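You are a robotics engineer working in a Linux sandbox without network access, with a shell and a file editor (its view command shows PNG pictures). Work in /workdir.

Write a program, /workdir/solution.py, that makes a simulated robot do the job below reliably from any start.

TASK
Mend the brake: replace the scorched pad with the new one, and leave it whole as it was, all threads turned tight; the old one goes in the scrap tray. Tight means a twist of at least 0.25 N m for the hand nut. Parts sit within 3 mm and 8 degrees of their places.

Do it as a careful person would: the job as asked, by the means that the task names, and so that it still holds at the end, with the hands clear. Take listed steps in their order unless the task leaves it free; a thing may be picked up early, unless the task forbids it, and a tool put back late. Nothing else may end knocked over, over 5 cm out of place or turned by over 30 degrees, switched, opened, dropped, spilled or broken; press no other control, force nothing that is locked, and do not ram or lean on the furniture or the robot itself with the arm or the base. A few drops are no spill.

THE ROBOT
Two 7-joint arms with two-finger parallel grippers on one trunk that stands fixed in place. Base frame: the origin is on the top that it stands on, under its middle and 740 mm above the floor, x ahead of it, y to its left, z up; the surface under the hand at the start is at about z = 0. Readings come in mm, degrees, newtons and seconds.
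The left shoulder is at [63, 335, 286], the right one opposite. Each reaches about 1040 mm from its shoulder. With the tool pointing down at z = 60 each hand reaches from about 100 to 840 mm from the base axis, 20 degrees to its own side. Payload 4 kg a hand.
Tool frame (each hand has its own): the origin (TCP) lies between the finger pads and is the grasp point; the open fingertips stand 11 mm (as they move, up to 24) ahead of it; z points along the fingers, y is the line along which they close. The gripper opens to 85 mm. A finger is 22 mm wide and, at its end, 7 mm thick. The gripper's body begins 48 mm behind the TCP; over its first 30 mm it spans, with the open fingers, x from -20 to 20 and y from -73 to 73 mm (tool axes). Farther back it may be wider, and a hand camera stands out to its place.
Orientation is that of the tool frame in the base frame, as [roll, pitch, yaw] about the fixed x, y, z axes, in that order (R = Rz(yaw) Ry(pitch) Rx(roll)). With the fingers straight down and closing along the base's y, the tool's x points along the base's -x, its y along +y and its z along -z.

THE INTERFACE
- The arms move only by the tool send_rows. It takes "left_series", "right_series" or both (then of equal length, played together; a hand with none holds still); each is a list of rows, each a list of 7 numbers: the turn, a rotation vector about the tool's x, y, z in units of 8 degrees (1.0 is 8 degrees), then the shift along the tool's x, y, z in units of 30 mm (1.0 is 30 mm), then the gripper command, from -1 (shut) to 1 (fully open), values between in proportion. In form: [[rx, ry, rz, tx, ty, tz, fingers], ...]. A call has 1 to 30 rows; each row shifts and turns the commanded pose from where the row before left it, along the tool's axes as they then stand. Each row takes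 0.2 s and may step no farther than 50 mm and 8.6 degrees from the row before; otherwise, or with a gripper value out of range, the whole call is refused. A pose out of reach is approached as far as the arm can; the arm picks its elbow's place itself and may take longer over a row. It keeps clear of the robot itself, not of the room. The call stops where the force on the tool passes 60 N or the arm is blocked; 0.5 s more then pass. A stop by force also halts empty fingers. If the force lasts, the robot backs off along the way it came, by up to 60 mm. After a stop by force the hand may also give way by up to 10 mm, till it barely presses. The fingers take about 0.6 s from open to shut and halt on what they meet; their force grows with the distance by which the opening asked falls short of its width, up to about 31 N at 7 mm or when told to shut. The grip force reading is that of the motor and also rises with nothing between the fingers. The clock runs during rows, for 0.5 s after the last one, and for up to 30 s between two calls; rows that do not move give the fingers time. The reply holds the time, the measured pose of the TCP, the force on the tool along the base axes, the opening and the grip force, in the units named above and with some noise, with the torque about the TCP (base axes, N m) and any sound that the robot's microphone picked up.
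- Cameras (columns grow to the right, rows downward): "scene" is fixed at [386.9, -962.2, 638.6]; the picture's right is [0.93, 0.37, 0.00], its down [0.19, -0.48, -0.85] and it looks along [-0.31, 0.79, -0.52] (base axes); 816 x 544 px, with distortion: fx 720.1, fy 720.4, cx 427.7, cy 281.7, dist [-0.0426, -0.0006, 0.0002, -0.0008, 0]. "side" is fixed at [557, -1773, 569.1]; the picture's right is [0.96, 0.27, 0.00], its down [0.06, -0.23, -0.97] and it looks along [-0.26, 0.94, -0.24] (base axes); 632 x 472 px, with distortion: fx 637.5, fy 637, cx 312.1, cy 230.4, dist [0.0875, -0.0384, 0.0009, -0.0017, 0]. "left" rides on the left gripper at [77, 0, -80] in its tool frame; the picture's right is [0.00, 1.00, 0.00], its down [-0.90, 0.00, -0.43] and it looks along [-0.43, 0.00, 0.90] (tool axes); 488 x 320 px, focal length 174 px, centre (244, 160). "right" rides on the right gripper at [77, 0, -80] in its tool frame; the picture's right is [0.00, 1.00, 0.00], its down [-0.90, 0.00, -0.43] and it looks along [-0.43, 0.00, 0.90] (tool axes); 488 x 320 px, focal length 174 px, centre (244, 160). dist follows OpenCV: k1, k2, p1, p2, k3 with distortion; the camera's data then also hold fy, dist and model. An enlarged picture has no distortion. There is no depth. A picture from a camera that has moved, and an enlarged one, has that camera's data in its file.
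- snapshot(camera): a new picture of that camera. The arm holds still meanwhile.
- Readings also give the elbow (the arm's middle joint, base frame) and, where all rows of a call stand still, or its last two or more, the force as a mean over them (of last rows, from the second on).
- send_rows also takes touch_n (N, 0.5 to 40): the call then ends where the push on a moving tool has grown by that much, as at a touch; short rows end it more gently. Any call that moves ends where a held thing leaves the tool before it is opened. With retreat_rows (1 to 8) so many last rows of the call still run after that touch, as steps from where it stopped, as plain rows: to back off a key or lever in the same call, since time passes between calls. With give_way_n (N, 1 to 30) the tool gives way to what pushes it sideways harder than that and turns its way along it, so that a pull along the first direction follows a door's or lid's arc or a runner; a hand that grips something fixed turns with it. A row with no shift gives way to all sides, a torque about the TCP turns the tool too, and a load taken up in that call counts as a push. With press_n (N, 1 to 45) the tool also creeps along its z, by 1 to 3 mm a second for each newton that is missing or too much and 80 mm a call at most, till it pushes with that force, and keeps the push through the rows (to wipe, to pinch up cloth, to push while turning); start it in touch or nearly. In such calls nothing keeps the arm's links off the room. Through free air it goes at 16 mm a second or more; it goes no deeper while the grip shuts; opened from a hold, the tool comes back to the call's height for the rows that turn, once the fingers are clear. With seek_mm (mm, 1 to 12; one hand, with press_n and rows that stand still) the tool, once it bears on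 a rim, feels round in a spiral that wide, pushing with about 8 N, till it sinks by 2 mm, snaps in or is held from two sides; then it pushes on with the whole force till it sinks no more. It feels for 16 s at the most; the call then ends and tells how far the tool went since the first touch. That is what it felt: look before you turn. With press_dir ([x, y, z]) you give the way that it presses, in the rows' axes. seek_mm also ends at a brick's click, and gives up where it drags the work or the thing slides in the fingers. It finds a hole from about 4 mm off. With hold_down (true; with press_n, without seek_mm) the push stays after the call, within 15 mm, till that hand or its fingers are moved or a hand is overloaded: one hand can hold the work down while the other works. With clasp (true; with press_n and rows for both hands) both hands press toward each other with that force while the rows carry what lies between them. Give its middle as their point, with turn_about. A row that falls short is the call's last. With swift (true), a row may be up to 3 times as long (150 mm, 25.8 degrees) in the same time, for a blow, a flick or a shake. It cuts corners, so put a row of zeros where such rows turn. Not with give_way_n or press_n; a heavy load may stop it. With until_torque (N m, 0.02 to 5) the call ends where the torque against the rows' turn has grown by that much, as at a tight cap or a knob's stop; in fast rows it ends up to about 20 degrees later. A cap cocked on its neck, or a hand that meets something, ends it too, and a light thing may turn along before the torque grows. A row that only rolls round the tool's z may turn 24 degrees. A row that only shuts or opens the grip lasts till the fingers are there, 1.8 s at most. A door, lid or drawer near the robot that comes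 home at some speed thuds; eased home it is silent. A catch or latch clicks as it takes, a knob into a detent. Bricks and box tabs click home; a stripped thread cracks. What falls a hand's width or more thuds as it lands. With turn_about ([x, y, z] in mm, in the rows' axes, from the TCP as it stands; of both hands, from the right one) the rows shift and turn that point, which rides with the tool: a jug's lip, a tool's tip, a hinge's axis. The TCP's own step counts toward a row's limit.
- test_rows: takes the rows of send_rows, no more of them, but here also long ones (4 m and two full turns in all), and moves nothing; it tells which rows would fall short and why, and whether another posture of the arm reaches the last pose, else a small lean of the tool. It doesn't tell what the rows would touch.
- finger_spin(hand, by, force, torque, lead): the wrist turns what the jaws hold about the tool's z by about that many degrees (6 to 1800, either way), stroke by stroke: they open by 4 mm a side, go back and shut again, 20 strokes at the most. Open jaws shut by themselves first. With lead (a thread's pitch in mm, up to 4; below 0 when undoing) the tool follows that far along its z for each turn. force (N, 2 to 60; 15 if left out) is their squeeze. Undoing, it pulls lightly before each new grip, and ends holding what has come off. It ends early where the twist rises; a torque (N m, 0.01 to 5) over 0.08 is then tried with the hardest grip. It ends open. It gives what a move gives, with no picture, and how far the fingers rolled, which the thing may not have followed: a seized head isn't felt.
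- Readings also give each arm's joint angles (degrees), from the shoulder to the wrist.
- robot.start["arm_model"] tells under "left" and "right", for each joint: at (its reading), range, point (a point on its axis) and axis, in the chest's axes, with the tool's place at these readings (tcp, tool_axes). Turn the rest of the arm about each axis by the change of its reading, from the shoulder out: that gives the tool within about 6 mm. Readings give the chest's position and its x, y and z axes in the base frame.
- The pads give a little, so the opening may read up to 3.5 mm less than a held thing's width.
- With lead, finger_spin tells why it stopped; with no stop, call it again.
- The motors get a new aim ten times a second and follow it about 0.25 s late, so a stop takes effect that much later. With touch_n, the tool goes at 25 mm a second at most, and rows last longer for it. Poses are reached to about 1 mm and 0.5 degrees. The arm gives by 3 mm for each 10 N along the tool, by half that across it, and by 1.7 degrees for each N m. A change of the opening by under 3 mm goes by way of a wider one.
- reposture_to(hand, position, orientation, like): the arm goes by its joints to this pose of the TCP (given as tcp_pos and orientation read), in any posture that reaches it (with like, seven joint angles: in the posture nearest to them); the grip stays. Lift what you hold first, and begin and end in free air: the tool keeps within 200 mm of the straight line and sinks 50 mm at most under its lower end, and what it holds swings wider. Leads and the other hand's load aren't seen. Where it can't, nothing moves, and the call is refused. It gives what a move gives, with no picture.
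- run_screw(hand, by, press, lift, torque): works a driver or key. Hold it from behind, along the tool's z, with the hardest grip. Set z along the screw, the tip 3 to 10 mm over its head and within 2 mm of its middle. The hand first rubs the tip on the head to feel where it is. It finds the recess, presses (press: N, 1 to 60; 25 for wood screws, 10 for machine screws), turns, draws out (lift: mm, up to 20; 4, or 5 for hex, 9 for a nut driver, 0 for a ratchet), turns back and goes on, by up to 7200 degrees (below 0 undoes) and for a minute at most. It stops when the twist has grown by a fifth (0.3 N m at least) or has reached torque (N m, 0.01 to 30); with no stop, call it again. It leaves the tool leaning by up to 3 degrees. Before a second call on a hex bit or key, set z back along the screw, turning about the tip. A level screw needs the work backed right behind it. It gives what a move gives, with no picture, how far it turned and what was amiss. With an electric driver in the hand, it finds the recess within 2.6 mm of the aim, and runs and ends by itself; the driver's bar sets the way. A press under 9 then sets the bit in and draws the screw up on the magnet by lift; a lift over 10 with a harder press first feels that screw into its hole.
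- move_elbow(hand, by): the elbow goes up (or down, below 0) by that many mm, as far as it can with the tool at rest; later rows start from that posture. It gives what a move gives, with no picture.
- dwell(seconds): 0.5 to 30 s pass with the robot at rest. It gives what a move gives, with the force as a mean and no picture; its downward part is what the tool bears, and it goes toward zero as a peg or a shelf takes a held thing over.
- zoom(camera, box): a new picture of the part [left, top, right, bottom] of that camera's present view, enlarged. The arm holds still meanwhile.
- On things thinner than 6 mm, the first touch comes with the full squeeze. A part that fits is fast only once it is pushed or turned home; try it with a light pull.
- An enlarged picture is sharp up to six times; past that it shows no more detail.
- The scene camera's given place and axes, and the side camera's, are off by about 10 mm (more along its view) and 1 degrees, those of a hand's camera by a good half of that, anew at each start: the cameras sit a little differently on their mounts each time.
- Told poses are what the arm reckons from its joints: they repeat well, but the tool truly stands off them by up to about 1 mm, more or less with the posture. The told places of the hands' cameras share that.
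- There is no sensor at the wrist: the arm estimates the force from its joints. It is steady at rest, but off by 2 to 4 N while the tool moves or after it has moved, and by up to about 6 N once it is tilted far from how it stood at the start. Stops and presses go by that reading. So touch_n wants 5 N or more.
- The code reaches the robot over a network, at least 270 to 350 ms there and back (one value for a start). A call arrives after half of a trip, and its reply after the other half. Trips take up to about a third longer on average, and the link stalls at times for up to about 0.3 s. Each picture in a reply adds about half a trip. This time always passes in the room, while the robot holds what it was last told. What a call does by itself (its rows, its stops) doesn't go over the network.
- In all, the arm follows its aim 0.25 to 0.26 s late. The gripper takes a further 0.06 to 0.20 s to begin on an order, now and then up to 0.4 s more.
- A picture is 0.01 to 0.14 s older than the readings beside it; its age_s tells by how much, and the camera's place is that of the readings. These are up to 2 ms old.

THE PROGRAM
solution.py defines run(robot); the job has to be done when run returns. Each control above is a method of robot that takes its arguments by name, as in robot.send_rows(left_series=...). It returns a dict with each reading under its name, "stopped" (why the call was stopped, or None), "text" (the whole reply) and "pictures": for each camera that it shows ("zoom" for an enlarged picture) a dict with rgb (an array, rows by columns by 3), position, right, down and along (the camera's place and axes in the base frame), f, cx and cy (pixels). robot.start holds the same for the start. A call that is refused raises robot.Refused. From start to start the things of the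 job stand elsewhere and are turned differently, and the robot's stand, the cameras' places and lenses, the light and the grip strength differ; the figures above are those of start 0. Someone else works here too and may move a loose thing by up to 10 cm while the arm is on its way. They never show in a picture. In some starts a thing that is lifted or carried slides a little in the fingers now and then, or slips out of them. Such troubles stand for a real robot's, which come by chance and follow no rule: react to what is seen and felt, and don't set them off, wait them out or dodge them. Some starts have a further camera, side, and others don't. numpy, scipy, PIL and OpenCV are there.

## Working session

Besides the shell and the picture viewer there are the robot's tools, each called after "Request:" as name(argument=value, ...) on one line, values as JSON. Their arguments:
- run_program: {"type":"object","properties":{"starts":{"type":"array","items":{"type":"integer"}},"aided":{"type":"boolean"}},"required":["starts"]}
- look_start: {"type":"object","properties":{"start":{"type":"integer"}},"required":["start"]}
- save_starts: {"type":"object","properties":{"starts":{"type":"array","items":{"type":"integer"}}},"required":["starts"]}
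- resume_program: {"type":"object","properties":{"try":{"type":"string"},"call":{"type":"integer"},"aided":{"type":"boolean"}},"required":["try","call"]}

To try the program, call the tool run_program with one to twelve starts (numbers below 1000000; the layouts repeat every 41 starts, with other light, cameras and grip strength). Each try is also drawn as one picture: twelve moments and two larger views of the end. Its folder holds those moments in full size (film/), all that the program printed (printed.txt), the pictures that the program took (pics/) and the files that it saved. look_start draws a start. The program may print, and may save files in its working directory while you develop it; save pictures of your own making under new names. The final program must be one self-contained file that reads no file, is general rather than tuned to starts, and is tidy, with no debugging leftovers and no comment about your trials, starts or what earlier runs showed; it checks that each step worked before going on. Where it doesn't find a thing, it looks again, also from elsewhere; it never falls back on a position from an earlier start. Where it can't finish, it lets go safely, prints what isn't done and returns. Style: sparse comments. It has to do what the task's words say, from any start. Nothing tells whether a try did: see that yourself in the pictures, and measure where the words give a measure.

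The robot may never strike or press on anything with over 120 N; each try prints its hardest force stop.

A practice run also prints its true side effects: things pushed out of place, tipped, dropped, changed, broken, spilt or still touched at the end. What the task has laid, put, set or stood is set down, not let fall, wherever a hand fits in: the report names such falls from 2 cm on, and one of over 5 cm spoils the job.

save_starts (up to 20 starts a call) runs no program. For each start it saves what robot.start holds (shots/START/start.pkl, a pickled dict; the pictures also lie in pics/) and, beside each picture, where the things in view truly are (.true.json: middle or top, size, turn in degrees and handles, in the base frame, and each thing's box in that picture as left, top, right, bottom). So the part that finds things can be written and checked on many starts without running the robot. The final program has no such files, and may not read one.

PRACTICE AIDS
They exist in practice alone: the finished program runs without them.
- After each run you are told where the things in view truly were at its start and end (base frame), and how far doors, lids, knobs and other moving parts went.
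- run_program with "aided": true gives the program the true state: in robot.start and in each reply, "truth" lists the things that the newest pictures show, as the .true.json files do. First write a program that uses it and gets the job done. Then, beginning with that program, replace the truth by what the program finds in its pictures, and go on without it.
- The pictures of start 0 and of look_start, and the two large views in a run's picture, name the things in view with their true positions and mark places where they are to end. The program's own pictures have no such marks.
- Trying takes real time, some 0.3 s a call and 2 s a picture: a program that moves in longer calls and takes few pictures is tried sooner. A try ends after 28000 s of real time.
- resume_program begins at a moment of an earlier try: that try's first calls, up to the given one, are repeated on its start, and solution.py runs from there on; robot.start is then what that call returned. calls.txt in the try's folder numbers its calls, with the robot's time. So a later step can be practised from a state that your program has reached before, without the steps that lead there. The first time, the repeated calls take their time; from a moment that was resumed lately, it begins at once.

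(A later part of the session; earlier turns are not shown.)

```bash
cd /workdir && ls && wc -l src/*.py && cat build.sh && cat src/d_arm.py
```

```text
__pycache__
build.sh
dev
mont.py
pics
res.sh
runs
shots
solution.py
src
src_019
start0
tab.py
  222 src/a_model.py
  469 src/b_vision.py
  171 src/c_room.py
  391 src/d_arm.py
  220 src/e_look.py
  455 src/f_job.py
  173 src/z_dev.py
 2101 total
#!/bin/bash
# build.sh: with the development tail (faults from dev/faults.py); build.sh final: without
cd /workdir
if [ "$1" = final ]; then cat src/[a-y]_*.py > solution.py
else cat src/[a-z]_*.py > solution.py; python - <<'P'
import pickle,numpy as np
F=eval(open('dev/faults.py').read())
F={tuple(int(round(v)) for v in pickle.load(open(f'shots/{s}/start.pkl','rb'))['right_tcp_pos'][:2]):f for s,f in F.items()}
s=open('solution.py').read().replace('__FAULTS__',repr(F)); open('solution.py','w').write(s)
P
fi
python -m py_compile solution.py && wc -l solution.py


# ---------------------------------------------------------------- the arms

HEADINGS = np.arange(-180.0, 180.0, 15.0)


@dataclass
class Hold:
    """A part in the fingers: its middle in the tool frame, and the lean that makes it upright."""
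    part: Part
    offset: np.ndarray
    lean: float
    bumped: bool = False

    def poses(self, middles, headings, leans):
        """Tool poses that rest the part where it would stand at these middles: for each, each heading and lean."""
        index, heading, lean = grid(np.arange(len(middles)), headings, leans).T
        tcp = np.asarray(middles)[index.astype(int)] - tool_axes(heading, lean) @ self.offset
        tcp[:, 2] += self.part.standoff(lean - self.lean) - self.part.half
        return np.c_[tcp, heading, lean]

    def balls(self):
        rings = np.vstack([circle(r - 7, bottom + 7, int(r / 2.5)) for r, bottom, _ in self.part.barrels])
        return np.c_[rings @ tool_axes(0.0, self.lean) + self.offset, np.full(len(rings), 8.0)]


def grasps(part, middles, headings, leans, tilted=False):
    """Tool poses for gripping a part across its width: for each middle, each heading and lean."""
    index, heading, lean = grid(np.arange(len(middles)), headings, leans).T
    depth = max(part.depth, 6.0) if tilted else part.depth - np.minimum(0.12 * abs(lean), part.depth)
    back = (tip_ahead(part.width) - depth) * np.ones(len(lean))
    return np.c_[np.asarray(middles)[index.astype(int)] - back[:, None] * tool_axes(heading, lean)[..., 2], heading, lean]


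def righting(part, lie, heading):
    """The change of lean that sets a part upright, and how far it lies askew to the fingers."""
    axis = lie.axes[:, 2]
    angle = np.degrees(np.arctan2(level(heading) @ axis, axis[2]))
    askew = np.degrees(np.arcsin(np.minimum(abs(level(heading + 90) @ axis), 1)))
    return (wrap(2 * angle - 60) / 2 + 30 if part.reversible else wrap(angle - 60) + 60), askew


class Arm:
    def __init__(self, robot, readings, room, name):
        self.robot, self.readings, self.room, self.name = robot, readings, room, name
        model = robot.start["arm_model"][name]
        self.shoulder = at(model["point"][0]) + readings["chest position"]
        self.roll_sense = np.sign(model["axis"][6][2])
        self.other = self.hold = None
        self.blocked_at = []
        self.opening = OPEN
        self.aim = self.tool()
        self.camera = HandCamera(robot.start["pictures"][name], self.aim[1])
        room.shoulders.append(self.shoulder)

    def read(self, what):
        return np.array(self.readings[f"{self.name}_{what}"], float)

    @property
    def width(self):
        return float(self.read("gripper_width"))

    def tool(self):
        return Rotation.from_euler("xyz", self.read("orientation"), degrees=True).as_matrix(), self.read("tcp_pos")

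    def pose(self, tool=None):
        axes, tcp = tool or self.tool()
        return np.r_[tcp, bearing(axes[:, 1]) + 90, np.degrees(np.arcsin(axes[2, 0]))]

    def held_middle(self):
        axes, tcp = self.tool()
        return tcp + axes @ self.hold.offset

    def picture(self, target=None, radius=0.0):
        """The whole view, or an enlarged one of what lies within `radius` of the target."""
        if target is None:
            return self.robot.snapshot(camera=self.name)["pictures"][self.name]
        axes, tcp = self.tool()
        return self.robot.zoom(camera=self.name, box=self.camera.box((target - tcp) @ axes, radius))["pictures"]["zoom"]

    def look(self, target=None, radius=75.0):
        view = self.camera.view(self.picture(target, radius), self.width)
        for shoulder in self.room.shoulders:
            if target is not None and norm(at(target - shoulder)) < 85:
                view.hide(ARM_BASE + at(shoulder))
        if self.hold:
            view.hide(body_of(self.hold.part).points @ tool_axes(0.0, self.hold.lean) @ self.tool()[0].T + self.held_middle())
        return view

    def calibrate(self):
        axes, tcp = self.tool()
        self.camera.calibrate(self.picture(tcp - 8 * axes[:, 2], 46), self.width)

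    # ---- moving

    def row(self, turn=(0, 0, 0), shift=(0, 0, 0)):
        return [float(v) for v in (*np.divide(turn, 8), *np.divide(shift, 30), 2 * self.opening / OPEN - 1)]

    def rows_through(self, poses):
        rows, (axes, tcp) = [], self.aim
        for pose in poses:
            ahead = tool_axes(pose[3], pose[4])
            rows.append(self.row(Rotation.from_matrix(axes.T @ ahead).as_rotvec(degrees=True), (pose[:3] - tcp) @ axes))
            axes, tcp = ahead, pose[:3]
        return rows

    def rows_to(self, goal, step=40.0):
        start = self.pose(self.aim)
        change = np.r_[goal[:3] - start[:3], wrap(goal[3:] - start[3:])]
        count = int(max(norm(change[:3]) / step, norm(change[3:]) / 7.5)) + 1
        return self.rows_through(start + change * np.arange(1, count + 1)[:, None] / count)

    def rows_round(self, angle, rise):
        """Rows that turn the upright tool counter-clockwise, as seen from above, and raise it."""
        count = int(abs(angle) / 20.5) + 1
        return [self.row((0, 0, -angle / count), (0, 0, -rise / count))] * count

    def play(self, rows, **options):
        self.readings.update(self.robot.send_rows(**{f"{self.name}_series": rows}, **options))

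    def send(self, rows, **options):
        """Plays the rows; gives "touch" or "short" if they did not all run, else None."""
        for first in range(0, len(rows), 30):
            axes, tcp = start = self.aim
            self.play(rows[first:first + 30], **options)
            for row in np.array(rows[first:first + 30]):
                axes, tcp = axes @ rotation(8 * row[:3]), tcp + axes @ (30 * row[3:6])
            self.aim = axes, tcp
            stopped, short = self.readings["stopped"], "out of reach" in self.readings["text"]
            if stopped and "row's line" in stopped:
                way = (tcp - start[1]) / max(norm(tcp - start[1]), 1e-6)
                self.aim = axes, start[1] + way * ((self.tool()[1] - start[1]) @ way)
            elif stopped or short:
                self.aim = self.tool()
            if self.hold and self.width < 6:
                self.lose_hold()
            if stopped and not options:
                raise Blocked(f"the {self.name} arm was stopped: {stopped}")
            if stopped or short:
                return "touch" if stopped else "short"
        return None

    def mend_drift(self):
        self.aim = self.aim[0], self.aim[1] + 0.3 * (self.tool()[1] - self.aim[1])

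    def lose_hold(self):
        part = self.hold.part
        self.release(part.opening)
        self.aim = self.tool()
        raise Trouble(f"the {part.name} slipped out of the fingers")

    def line(self, goal, step=15.0):
        if self.send(self.rows_to(goal, step)):
            raise Trouble(f"the {self.name} hand fell short")

    def rise(self, by):
        self.line(raised(self.pose(self.aim), by))

    def feel_down(self, height, force=8.0, way=UP):
        """Lowers the tool to this height or till it touches; gives how far above it the tool ended."""
        pose = self.pose(self.aim)
        if self.send(self.rows_to(raised(pose, (height - pose[2]) * way / way[2]), 4.0), touch_n=force) == "short":
            raise Trouble(f"the {self.name} hand fell short")
        return self.pose()[2] - height

    def seek(self, width):
        self.send([self.row()] * 3, press_n=8, seek_mm=width, press_dir=[float(v) for v in -self.tool()[0][2]])
        self.aim = self.tool()

    def set_fingers(self, opening):
        self.opening = opening
        self.send([self.row()])

    def take_hold(self, part, lie):
        axes, tcp = self.tool()
        heading, lean = self.pose(self.aim)[3:]
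        self.hold = Hold(part, (lie.middle - tcp) @ axes * [1, 0, 1], lean + righting(part, lie, heading)[0])
        del self.room.parts[part]

    def release(self, opening):
        """Opens the fingers. The part counts as lost till it is seen again."""
        self.room.lose(self.hold.part, self.held_middle())
        self.hold, self.opening = None, opening
        self.play([self.row()])

    def raise_elbow(self):
        axes, tcp = self.tool()
        if norm(self.read("elbow") - highest_elbow(self.shoulder, tcp - WRIST * axes[:, 2])) > 70:
            self.readings.update(self.robot.move_elbow(hand=self.name, by=300))

    # ---- planning

    def to_arm(self, points):
        axes, tcp = self.tool()
        elbow, wrist = self.read("elbow"), tcp - WRIST * axes[:, 2]
        return np.min([to_rod(points, self.shoulder, elbow, 50), to_rod(points, elbow, wrist, 50),
                       to_rod(points, wrist, tcp, 60),
                       to_rod(points, tcp - 70 * axes[:, 2], tcp - 150 * axes[:, 2], 100)], 0)

    def balls(self, opening):
        return np.vstack([hand_balls(opening), self.hold.balls()]) if self.hold else hand_balls(opening)

    def clearance(self, poses, balls, skip=(), floor=0.0):
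        """The least room to spare, in reach and round the arm, at each pose."""
        axes, tcp = tool_axes(poses[:, 3], poses[:, 4]), poses[:, :3]
        hand, radii = tcp[:, None] + balls[:, :3] @ axes.transpose(0, 2, 1), balls[:, 3]
        wrist = tcp - WRIST * axes[..., 2]
        elbow = highest_elbow(self.shoulder, wrist)
        links = ([self.shoulder + t * (elbow - self.shoulder) for t in (0.4, 0.6, 0.8, 1.0)]
                 + [elbow + t * (wrist - elbow) for t in (0.25, 0.5, 0.75)])
        points = np.concatenate([hand, np.stack(links, 1)], 1)
        gaps = [self.room.gap(points, skip, floor), self.room.before_wall(points), to_mast(points) - 4,
                to_shoulder(points, self.other.shoulder) + 1]
        if "arm" not in skip:
            gaps.append(self.other.to_arm(points) - 2)
        around = np.min(gaps, 0) - np.r_[radii, np.full(len(links), 50.0)]
        own = np.minimum(to_shoulder(hand, self.shoulder), to_rod(hand, self.shoulder, elbow[:, None], 50)) - radii
        over_bench = (hand[..., 2] - radii)[:, radii > 10].min(1) - 8
        by_base = [to_shoulder(tcp - back * axes[..., 2], self.other.shoulder) - r for back, r in ((115, 62), (230, 57))]
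        sway = self.room.before_wall(elbow) - min(120, self.room.before_wall(self.shoulder) - 35)
        ahead, forearm = wrist - self.shoulder, wrist - elbow
        bend = 114 - angle_between(forearm, axes[..., 2])
        # where the tool can come in line with the forearm, the wrist may flip over
        flip = 2 + angle_between(ahead, axes[..., 2]) - angle_between(ahead, forearm)
        twist = 168 - abs(wrap(poses[:, 3] - bearing(ahead)))
        return np.min([around.min(1), own.min(1) - 2, np.where(over_bench < 0, over_bench, np.inf), *by_base, sway,
                       norm(ahead) - 248, 728 - norm(ahead), 2 * bend, 2 * flip, twist], 0)

    def spare(self, goals, rise, opening, skip=()):
        """The empty hand's clearance on the way down to each goal; what lies under the fingertips is no matter."""
        balls, heights = hand_balls(opening), np.linspace(0, rise, 1 + int(np.max(rise) / 30 + 0.9))
        floor = (goals[:, 2:3] + tool_axes(goals[:, 3], goals[:, 4])[:, 2] @ balls[:, :3].T - balls[:, 3]).min(1)
        return np.min([self.clearance(raised(goals, by), balls, skip, floor[:, None] + 1) for by in heights], 0)

    def polar(self, pose):
        """[radius, azimuth, z, twist, lean] about the arm's base."""
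        out = pose[:2] - self.shoulder[:2]
        return np.array([norm(out), bearing(out), pose[2], wrap(pose[3] - bearing(out)), pose[4]])

    def trail(self, knots, step):
        """Poses through polar knots, at most `step` mm and a fifth as many degrees apart."""
        points = []
        for a, b in zip(knots, knots[1:]):
            d = b - a
            length = norm([d[0], np.radians(d[1]) * max(a[0], b[0]), d[2]])
            count = int(np.ceil(max(length, 5 * np.hypot(d[1] + d[3], d[4])) / step - 1e-3))
            points += [a + d * (i + 1) / count for i in range(count)]
        radius, azimuth, z, twist, lean = np.array(points or knots[-1:]).T
        return np.c_[self.shoulder[:2] + radius[:, None] * level(azimuth)[:, :2], z, azimuth + twist, lean]

    def routes(self, goal, barred):
        """Clear routes that shun the barred poses: up, round and down, drawn in if need be, or by a third place."""
        a, b = self.polar(self.pose(self.aim)), self.polar(goal)
        roll = self.roll_sense * self.read("joint angles")[6]
        a[3] = roll + wrap(a[3] - roll)
        lowest = max(a[2], b[2])

        def mixed(place, z, turn):
            return np.r_[place[:2], z, turn[3:]]

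        def plain_shapes():
            heights = [lowest] + [z for z in (80, 110, 150, 190, 240, 300, 370) if z > lowest + 10]
            for z, inward in sorted(grid(heights, [0, 50, 110, 190]), key=sum):
                up, over = mixed(a, z, a), mixed(b, z, b)
                start, end = (np.r_[min(a[0], b[0]) - inward if inward else p[0], p[1:]] for p in (up, over))
                for between in ([], [mixed(start, z, b)], [mixed(end, z, a)]):
                    yield [up, start, *between, end, over]

        def odd_shapes():
            chance = np.random.default_rng(0)
            for spread in np.linspace(0.3, 1.3, 150):
                via = (a + b) / 2 + spread * chance.normal(size=5) * [90, 12, 0, 60, 5]
                za, via[2], zb = chance.uniform([a[2], lowest, b[2]], lowest + 160 * spread)
                yield [mixed(a, za, a), mixed(via, via[2], a if chance.random() < 0.5 else via), via, mixed(b, zb, b)]

        def clear(knots, least, gain):
            """A hand that begins with too little room has to gain this much of it with each mm."""
            for step in (60, 14):
                spare = self.clearance(self.trail(knots, step), balls)
                if (spare + 2 < np.minimum(ends[0] + gain * step * np.arange(len(spare)), least)).any():
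                    return False
            return True

        balls = self.balls(max(self.width, self.opening))
        ends = self.clearance(np.array([self.pose(self.aim), goal]), balls)
        for shapes, wanted in ((plain_shapes, 18.0), (plain_shapes, 6.0), (odd_shapes, 6.0)):
            least = np.clip(ends.min(), 1.0, wanted)
            for shape in shapes():
                route = self.trail([a, *shape, b], 39)
                if near_any(route[1:-1], barred):
                    continue
                if clear([*shape, b], least, 0.2) and clear([a, shape[0]], least, 0.0):
                    yield route

    def shortfalls(self, poses):
        """Those of the poses that the arm says it would not reach in passing through them."""
        poses = poses[::-len(poses) // 30][::-1]
        text = self.robot.test_rows(**{f"{self.name}_series": self.rows_through(poses)})["text"]
        rows = text.partition("would fall short")[2].partition("(")[0]
        return [poses[int(row) - 1] for row in re.findall(r"\d+", rows)]

    def detour(self, spots):
        """The cost of places for the wrist that the mast cuts off from this arm."""
        return 400.0 * (np.sign(self.shoulder[1]) * bearing(spots[:, :2] - self.shoulder[:2]) < -106)

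    def ranked(self, goals, cost, rise, opening, skip):
        """The goals that are clear, the best first."""
        twist = wrap(goals[:, 3] - bearing(goals[:, :2] - self.shoulder[:2]))
        cost = cost + 0.08 * abs(twist - self.polar(self.pose())[3]) + 0.04 * abs(twist)
        cost += self.detour(goals[:, :3] - WRIST * tool_axes(goals[:, 3], goals[:, 4])[..., 2])
        order, found = np.argsort(cost), []
        for some in np.array_split(order, len(order) // 600 + 1):
            spare = self.spare(goals[some], rise, opening, skip)
            found += [(cost[i] + 2.5 * max(22 - s, 0), i) for i, s in zip(some, spare) if s > 0]
            if len(found) > 150:
                break
        return goals[[i for _, i in sorted(found)]]

    def follow(self, route):
        """Tells whether the arm got through. Where it is blocked, it goes back a little and shuns that place."""
        passed = np.vstack([self.pose(self.aim), route])
        try:
            return not self.send(self.rows_through(route))
        except Blocked:
            off = passed - self.pose()
            here = (norm(off[:, :3]) + 5 * norm(wrap(off[:, 3:]))).argmin()
            self.blocked_at.append(passed[here])
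            for pose in passed[:here][::-1][:3]:
                self.line(pose)
            raise

    def travel(self, goals, rise, in_stages=True):
        """Goes to `rise` above the first goal that a route leads to and gives that goal; None if there is none."""
        self.raise_elbow()
        failed, barred, stages = list(self.blocked_at), list(self.blocked_at), []
        for goal in goals:
            if len(failed) > 14 or near_any(goal[None], failed):
                continue
            for route in islice(self.routes(raised(goal, rise), barred), 7):
                short = self.shortfalls(np.vstack([route, goal]))
                if not short and self.follow(route):
                    self.mend_drift()
                    return goal
                if not short:
                    stages = []
                    break
                stages.append(route[:max(norm(route - short[0]).argmin() - 1, 0)])
                if norm(short[-1] - goal) < 1e-6:
                    break
                barred += short
            failed.append(goal)
        # the elbow swings out on a long way: go part of it and raise the elbow again
        stage = next((stage for stage in stages if len(stage) > 3), None)
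        if in_stages and stage is not None and self.follow(stage):
            return self.travel(goals, rise, False)
        return None

    def approach(self, goals, cost=0.0, rise=0.0, opening=None, skip=()):
        """Goes to `rise` above the best goal that can be reached and gives that goal; None if there is none."""
        opening = self.hold.part.opening if self.hold else opening or self.opening
        goals = self.ranked(goals, cost, rise, opening, skip)
        if not len(goals):
            return None
        self.opening = SHUT if self.hold else opening
        goal = self.travel(goals, rise)
        if not self.hold and abs(self.width - opening) > 4:
            self.set_fingers(opening)
        return goal

    def go(self, *args, **options):
        goal = self.approach(*args, **options)
        if goal is None:
            raise NoWay(f"the {self.name} arm finds no way there")
        return goal

    def stand_aside(self, places):
        """Moves hand and elbow away from where the other arm is to work."""
        here = self.polar(self.pose())
        radius, azimuth, twist = grid([320, 400, 480], span(160, 10), [np.clip(here[3], -140, 140)]).T
        tcp = at(self.shoulder, 305) + radius[:, None] * level(azimuth)
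        elbow = highest_elbow(self.shoulder, tcp + WRIST * UP)
        off = [norm(p[:, None, :2] - np.array(places)[:, :2]).min(1) for p in (elbow, tcp)]
        cost = 0.25 * abs(azimuth - here[1]) - np.minimum(off[0], 350) - 0.5 * np.minimum(off[1], 450)
        self.go(np.c_[tcp, azimuth + twist, 0 * twist], cost)
        self.raise_elbow()


def near_any(poses, others):
    return any(((norm(poses[:, :3] - other[:3]) < 30) & (norm(wrap(poses[:, 3:] - other[3:]) * [1, 4]) < 20)).any()
               for other in others)
```

```bash
cd /workdir && cat src/f_job.py
```

```text
# ---------------------------------------------------------------- handling

HOVER = 38.0
OVER_SHAFT = 119.0
LEANS = sorted(np.arange(-36.0, 25, 3), key=abs)
TILTS = span(40, 8)


class Handler(Lookout):
    """Picks parts up and sets them down."""

    def __init__(self, robot):
        super().__init__(robot)
        self.seat_grasps = {part: (0.0, [0.0]) for part in (*STACK, OLD_PAD)}       # heading, leans
        self.snags = {}

    def seat_headings(self, part):
        if part in STACK:
            return HEADINGS
        return (bearing(self.room.pocket - self.room.stud) + grid([0, 180], span(4, 4)).sum(1))

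    def way_in(self, part, middle):
        """How far above its place a part has to be brought, and what the fingers rightly come close to."""
        if norm(at(middle) - self.room.stud) < min(part.radius, 20) + 8:
            return max(OVER_SHAFT + part.half - middle[2], 12.0), [part, "shaft"]
        for shoulder in self.room.shoulders:
            if norm(at(middle - shoulder)) < 80:
                return HOVER * (UP + 0.7 * level(bearing(middle - shoulder))), [part]
        in_pocket = self.room.pocket is not None and norm(middle - self.room.pocket) < 3.5
        return HOVER, [part] + ["pads"] * bool(in_pocket)

    def pick(self, arm, part, leans):
        """Takes a part from where it lies; False if this arm cannot get at it."""
        room = self.room
        lie, seated = room.parts[part], room.seated(part)
        headings = self.seat_headings(part) if seated else lie.towards + HEADINGS
        leans = [lean for lean in leans if not seated or abs(lean) <= (0 if part in STACK else 12)]
        goals = grasps(part, [lie.middle], headings, leans, lie.tilt > 30)
        shallow = np.repeat([0.0, 5.0] if lie.tilt > 30 else [0.0], len(goals))
        goals = np.resize(goals, (len(shallow), 5)) + np.outer(shallow, np.eye(5)[2])
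        turn, askew = righting(part, lie, goals[:, 3])
        cost = 3 * abs(goals[:, 4] + turn) + 5 * askew + 20 * shallow
        for heading in self.snags.get(part, ()):
            cost += 80 * (abs(wrap(2 * (goals[:, 3] - heading))) < 50)
        rise, skip = self.way_in(part, lie.middle)
        if not len(goals) or arm.spare(goals, rise, part.opening, [*skip, "arm"]).max() <= 0:
            return False
        self.use(arm, lie.middle)
        goal = arm.approach(goals, cost, rise, part.opening, skip)
        if goal is None:
            arm.other.stand_aside([room.stud, lie.middle])
            goal = arm.approach(goals, cost, rise, part.opening, skip)
        if goal is None:
            return False
        if not seated:
            self.sight(part, lie)
            goal[:3] += room.parts[part].middle - lie.middle
            arm.line(raised(goal, rise))
        self.grip(part, goal, rise)
        if seated:
            self.seat_grasps[part] = goal[3], sorted(leans, key=lambda lean: abs(lean - goal[4]))
        if arm.send(arm.rows_to(raised(goal, rise), 5.0), touch_n=22):
            arm.release(part.opening)
            arm.line(raised(goal, rise))
            raise Trouble(f"the {part.name} does not come free")
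        return True

    def grip(self, part, goal, rise):
        arm, lie = self.arm, self.room.parts[part]
        if arm.feel_down(goal[2], way=rise if np.ndim(rise) else UP) < 4:
            arm.set_fingers(SHUT)
            if arm.width > 8 if lie.tilt else abs(arm.width - part.width) < 4:
                arm.take_hold(part, lie)
                return
            arm.set_fingers(part.opening)
        self.snags.setdefault(part, []).append(goal[3])
        self.room.lose(part, lie.middle)
        arm.line(raised(goal, rise))
        raise Trouble(f"the fingers did not get hold of the {part.name}")

    def take(self, part):
        """Takes a part with whichever hand gets at it."""
        for arm in (self.main, self.main.other):
            if self.pick(arm, part, LEANS):
                return
        self.room.lose(part, self.room.parts[part].middle)
        raise Trouble(f"the {part.name} is out of reach")

    def fetch(self, arm, part, leans):
        """Gets a part into this hand, by way of a better place if need be."""
        for _ in range(4):
            lie = self.room.parts[part]
            if (part is OLD_PAD or not lie.tilt) and self.pick(arm, part, leans):
                return
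            self.room.kept_free.append((None, lie.middle, 0.0))
            self.take(part)
            self.set_aside(arm, leans[0])
        raise Trouble(f"the {part.name} cannot be brought within reach")

    def parking(self, part, near, taker, lean):
        """Free spots that the arm in use reaches and where the taker can grip the part again, with their costs."""
        spots, cost = self.room.free_spots(part, near)
        cost = cost + taker.detour(spots)
        order, good = np.argsort(cost), []

        def spare(arm, some, leans):
            goals = grasps(part, spots[some], HEADINGS[::2], leans)
            skip = [part] if arm is self.arm else [part, "arm"]
            return arm.spare(goals, HOVER, part.opening, skip).reshape(len(some), -1).max(1)

        for some in np.array_split(order, len(order) // 60 + 1) if len(order) else ():
            least = spare(taker, some, [lean])
            if self.arm is not taker:
                cost[some] += self.arm.detour(spots[some])
                least = np.minimum(least, spare(self.arm, some, [0.0]))
            good += [(cost[i] + 2 * max(20 - s, 0), i) for i, s in zip(some, least) if s > 5]
            if len(good) > 80:
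                break
        if not good:
            raise Trouble(f"there is no room for the {part.name}")
        cost, index = zip(*sorted(good)[:80])
        return spots[list(index)], np.array(cost)

    def carry(self, middles, cost, rise):
        """Brings the held part over the best of these places, as upright as can be; None if there is no way."""
        hold = self.arm.hold
        goals = hold.poses(middles, HEADINGS, np.clip(hold.lean, -36, 60) + TILTS)
        cost = np.repeat(cost, len(goals) // len(middles)) + 0.2 * hold.part.radius * abs(goals[:, 4] - hold.lean)
        return self.arm.approach(goals, cost, rise)

    def lay_down(self, goal, rise, floor=0.0):
        """Lowers the held part till it rests, lets go and looks at it."""
        arm, hold = self.arm, self.arm.hold
        early = arm.feel_down(goal[2] - 14, 7) - 14
        spot = at(arm.held_middle(), floor + hold.part.half)
        if not -11 < early < (18 if hold.bumped else 7):
            hold.bumped = True
            self.room.kept_free.append((None, spot, 20.0))
            arm.line(raised(goal, rise))
            raise Trouble(f"the {hold.part.name} does not come to rest there")
        arm.release(hold.part.opening)
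        arm.line(raised(goal, rise))
        self.sight(hold.part, Lie(spot), 20)

    def set_aside(self, taker, lean=0.0):
        part = self.arm.hold.part
        for near in (self.room.stud, at(self.arm.held_middle())):
            goal = self.carry(*self.parking(part, near, taker, lean), HOVER)
            if goal is not None:
                self.lay_down(goal, HOVER)
                return
        raise Trouble(f"there is no way to set the {part.name} down")

    def start_afresh(self):
        """Empties the hand and finds what is lost."""
        if self.arm.hold:
            self.set_aside(self.arm)
        elif self.arm.opening == SHUT:
            self.arm.set_fingers(NUT.opening)
        for part in list(self.room.lost):
            self.find(part)

    def let_go(self):
        arm = self.arm
        if arm.hold:
            arm.feel_down(0.0)
            arm.release(arm.hold.part.opening)
        arm.set_fingers(max(arm.opening, NUT.opening))
        arm.rise(max(LOW - arm.pose()[2], 0.0))


# ---------------------------------------------------------------- the job

TIGHT = 0.6
LOOSE = THREAD_START - 1.2      # a nut above this may be off its thread
PULL = 6.0
TRIES = 10


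class Job(Handler):
    # ---- the nut

    @property
    def nut_height(self):
        return self.room.parts[NUT].middle[2]

    def nut_on_stud(self):
        lie = self.room.parts[NUT]
        return not lie.tilt and norm(at(lie.middle) - self.room.stud) < 5

    def nut_poses(self, headings):
        return grasps(NUT, [at(self.room.brake, self.nut_height)], headings, [0.0])

    def swing(self):
        """The headings between which the hand can turn the nut."""
        headings = bearing(self.room.stud - self.main.shoulder) + span(150, 5)
        spare = self.main.spare(grasps(NUT, [self.room.seat(NUT)], headings, [0.0]), 45, NUT.opening, [NUT, "shaft"])
        for count in range(31, 8, -2):
            worst = np.lib.stride_tricks.sliding_window_view(spare, count).min(1)
            merit = np.minimum(worst, 25) - 0.1 * abs(np.arange(len(worst)) - len(worst) / 2)
            if worst.max() > (8 if count > 19 else 2):
                first = np.where(worst > 2, merit, -99).argmax()
                return headings[first], headings[first + count - 1]
        raise Trouble("there is no room to turn the nut")

    def angle_to(self, heading):
        """How far the hand has to turn to get to this heading, the way that its wrist can."""
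        out = bearing(self.room.stud - self.main.shoulder)
        return wrap(heading - out) - wrap(self.main.pose(self.main.aim)[3] - out)

    def reach_nut(self, first, last):
        arm = self.main
        self.use(arm)
        goals = self.nut_poses(np.linspace(first, last, 10))
        goal = arm.go(goals, abs(goals[:, 3] - first), 45, NUT.opening, [NUT, "shaft"])
        if arm.feel_down(goal[2]) > 4:
            arm.line(raised(goal, 45))
            self.room.lose(NUT, self.room.parts[NUT].middle)
            raise Trouble("the fingers do not get round the hand nut")

    def return_stroke(self, heading):
        arm = self.main
        arm.opening = NUT.opening
        rows = [arm.row()] + arm.rows_to(self.nut_poses([arm.pose(arm.aim)[3]])[0])
        arm.send(rows + arm.rows_round(self.angle_to(heading), 0.0))
        arm.mend_drift()

    def stroke(self, heading, push=0.0, **options):
        """Grips the nut and turns it to the heading; gives how far it turned and how the call ended."""
        arm, angle = self.main, self.angle_to(heading)
        arm.opening = SHUT
        rows = [arm.row()] + [arm.row(shift=(0, 0, push))] * bool(push) + arm.rows_round(angle, PITCH * angle / 360)
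        ended = arm.send(rows, **options)
        if abs(arm.width - NUT.width) > 4:
            raise Trouble("the fingers are not round the hand nut")
        return angle - self.angle_to(heading), ended

    def nut_turned(self, angle):
        self.room.parts[NUT] = Lie(at(self.room.brake, min(self.nut_height + PITCH * angle / 360, THREAD_START)))

    def nut_lifts_off(self):
        """Pulls lightly. A nut that follows is taken up off the stud."""
        arm, height = self.main, self.main.pose()[2]
        arm.send([arm.row(shift=(0, 0, arm.aim[1][2] - height - PULL))] + [arm.row()] * 3)
        if arm.pose()[2] - height < 0.55 * PULL:
            return False
        arm.take_hold(NUT, Lie(arm.pose()[:3] + (THREAD_START - height) * UP))
        arm.rise(OVER_SHAFT + NUT.half - THREAD_START - PULL)
        return True

    def unscrew(self):
        low, high = self.swing()
        self.reach_nut(low, high)
        left_to_turn = 360 * (max(THREAD_START - self.nut_height, 0) / PITCH + 3)
        while left_to_turn > 0:
            self.return_stroke(low)
            angle, ended = self.stroke(high)
            if angle < 20:
                raise Trouble("the hand cannot turn the nut")
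            left_to_turn -= angle
            self.nut_turned(angle)
            if ended:
                high = low + angle - 8
            if self.nut_height > LOOSE and self.nut_lifts_off():
                return
        raise Trouble("the nut does not come off")

    def start_thread(self, low, high):
        arm = self.main
        if self.nut_on_stud():
            self.reach_nut(high, low + 30)
        else:
            self.fetch(arm, NUT, [0.0])
            headings = np.linspace(low + 30, high, 8)
            self.lower_onto(NUT, at(self.room.brake, THREAD_START), headings, high - headings, 5)
            arm.hold, self.room.parts[NUT] = None, Lie(at(self.room.brake, THREAD_START))
        angle, _ = self.stroke(low, push=4.0)
        if self.nut_lifts_off():
            self.set_aside(arm)
            self.room.lose(NUT, self.room.parts[NUT].middle)
            raise Trouble("the nut has not caught the thread")
        self.nut_turned(angle)

    def screw_down(self, low, high):
        arm = self.main
        if self.nut_on_stud() and self.nut_height < LOOSE:
            self.reach_nut(high, low)
        else:
            self.start_thread(low, high)
        stalls = 0
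        while self.nut_height > NUT.seat - 2:
            self.return_stroke(high)
            angle, ended = self.stroke(low, until_torque=0.4)
            self.nut_turned(angle)
            if ended and self.nut_height < NUT.seat + 2.5:
                break
            stalls += bool(ended)
            if ended == "short":
                low = high + min(angle + 8, -30)
            if stalls > 3:
                arm.set_fingers(NUT.opening)
                self.unscrew()
                raise Trouble("the nut binds before it is home")

    def tighten(self):
        arm, (low, high) = self.main, self.swing()
        self.screw_down(low, high)
        for _ in range(16):
            self.return_stroke((low + high) / 2)
            arm.readings.update(self.robot.finger_spin(hand=arm.name, by=60, force=40, torque=TIGHT, lead=PITCH))
            arm.aim, arm.opening = arm.tool(), max(arm.width, NUT.width + 8)
            if "rose to the torque" in (arm.readings["stopped"] or ""):
                break
        else:
            raise Trouble("the nut does not get tight")
        arm.rise(45)
        self.sight(NUT, Lie(self.room.seat(NUT)))
        if not self.room.seated(NUT):
            raise Trouble("the nut is tight but not home")

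    # ---- the other parts

    def make_room(self):
        spots, _ = self.parking(PLATE, self.room.stud, self.main, 0.0)
        self.room.kept_free.append((PLATE, spots[0], PLATE.radius))

    def find_new_pad(self):
        if NEW_PAD not in self.room.parts:
            self.room.lose(NEW_PAD, self.room.stud)
            self.find(NEW_PAD)

    def take_off(self, part):
        if not self.room.on_brake(part):
            return
        if part is NUT and self.nut_on_stud():
            self.unscrew()
        else:
            self.take(part)
        self.set_aside(self.main)
        self.room.kept_free = [entry for entry in self.room.kept_free if entry[0] is not part]

    def over_tray(self):
        """Brings the held part over the tray, wherever that now stands; None if this arm has no way there."""
        room, rise = self.room, HOVER + TRAY_RIM
        for _ in range(3):
            tray = room.tray
            spots = in_base(grid(span(24, 12), span(12, 12), [TRAY_FLOOR + OLD_PAD.half]), tray)
            crowded = room.gap(spots, ["tray"]) < OLD_PAD.radius + 2
            goal = self.carry(spots, 0.6 * norm(spots - spots.mean(0)) + 500 * crowded, rise)
            if goal is None:
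                return None
            self.views = [self.of_bench(self.arm.look())]
            self.find_tray()
            self.views, self.viewpoints = [], []
            still_over = norm(raised(goal, rise)[:3] - self.arm.pose()[:3]) < 12
            if still_over and norm(at(room.tray - tray)) < 12 and abs(wrap(2 * (room.tray[2] - tray[2]))) < 20:
                return goal
        raise Trouble("the scrap tray does not stay put")

    def scrap(self):
        for arm in (self.main, self.main.other):
            if self.room.in_tray(OLD_PAD):
                return
            self.fetch(arm, OLD_PAD, LEANS)
            goal = self.over_tray()
            if goal is None:
                self.set_aside(arm.other)
            else:
                self.lay_down(goal, HOVER + TRAY_RIM, TRAY_FLOOR)
        if not self.room.in_tray(OLD_PAD):
            raise Trouble("the scorched pad is not in the tray")

    def lower_onto(self, part, middle, headings, cost, slack):
        """Brings the held part down to its place, feeling for the way in; gives the pose above it."""
        arm = self.main
        rise, skip = self.way_in(part, middle)
        goal = arm.go(arm.hold.poses([middle], headings, [arm.hold.lean]), cost, rise, skip=skip)
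        early = arm.feel_down(goal[2] - 6, 9) - 6
        if early > slack / 4:
            arm.seek(5 if part is NEW_PAD else 7)
            early = arm.feel_down(goal[2] - 6, 9) - 6
        if early > slack:
            arm.rise(rise - early)
            raise Trouble(f"the {part.name} does not go into its place")
        return raised(goal, rise)

    def put_in(self, part):
        arm, room = self.main, self.room
        if room.seated(part):
            return
        heading, leans = self.seat_grasps[OLD_PAD if part is NEW_PAD else part]
        self.fetch(arm, part, leans[:1])
        headings = self.seat_headings(part)
        try:
            hover = self.lower_onto(part, room.seat(part), headings, 0.3 * abs(wrap(headings - heading)), 7)
        except NoWay:
            leans.append(leans.pop(0))
            raise
        home = arm.held_middle()[2] < part.seat + 3
        arm.release(part.opening)
        arm.rise(hover[2] - arm.pose()[2])
        if part is NEW_PAD:
            self.overlook(room.pocket, NEAR)
        if home:
            self.sight(part, Lie(room.seat(part)))
        else:
            self.find(part)
        if not room.seated(part):
            raise Trouble(f"the {part.name} does not sit in its place")

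    def check_tray(self):
        lie = self.room.parts[OLD_PAD]
        if self.overlook(lie.middle, LOW):
            self.tray_in([self.of_bench(self.arm.look())])
            self.sight(OLD_PAD, lie)
        self.scrap()

    def steps(self):
        return ([("find the brake", self.survey), ("find the scrap tray", self.find_tray),
                 ("find the new pad", self.find_new_pad), ("find room for the parts", self.make_room),
                 ("centre on the nut", self.centre_on_nut)]
                + [(f"take off the {part.name}", self.take_off, part) for part in STACK[::-1]]
                + [("pick out the scorched pad", self.find_scorched_pad), ("put it in the scrap tray", self.scrap)]
                + [(f"put in the {part.name}", self.put_in, part) for part in (NEW_PAD, *STACK[:-1])]
                + [("screw the hand nut tight", self.tighten), ("check the scrap tray", self.check_tray),
                   ("move the hand clear", self.let_go)])

    def achieve(self, step, *args):
        """Tries a step till it has worked; tells whether it has."""
        for _ in range(TRIES):
            try:
                self.start_afresh()
                step(*args)
                self.just_found, self.viewpoints = set(), []
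                return True
            except Exception as trouble:
                print(f"Setback: {trouble}.")
        return False


def run(robot):
    job = Job(robot)
    steps = job.steps()
    while steps and job.achieve(*steps[0][1:]):
        del steps[0]
    if not steps:
        print("The brake is mended.")
        return
    print("Not done:", "; ".join(name for name, *_ in steps))
    try:
        job.let_go()
    except (Trouble, robot.Refused) as trouble:
        print(f"The hand is not clear: {trouble}.")
```

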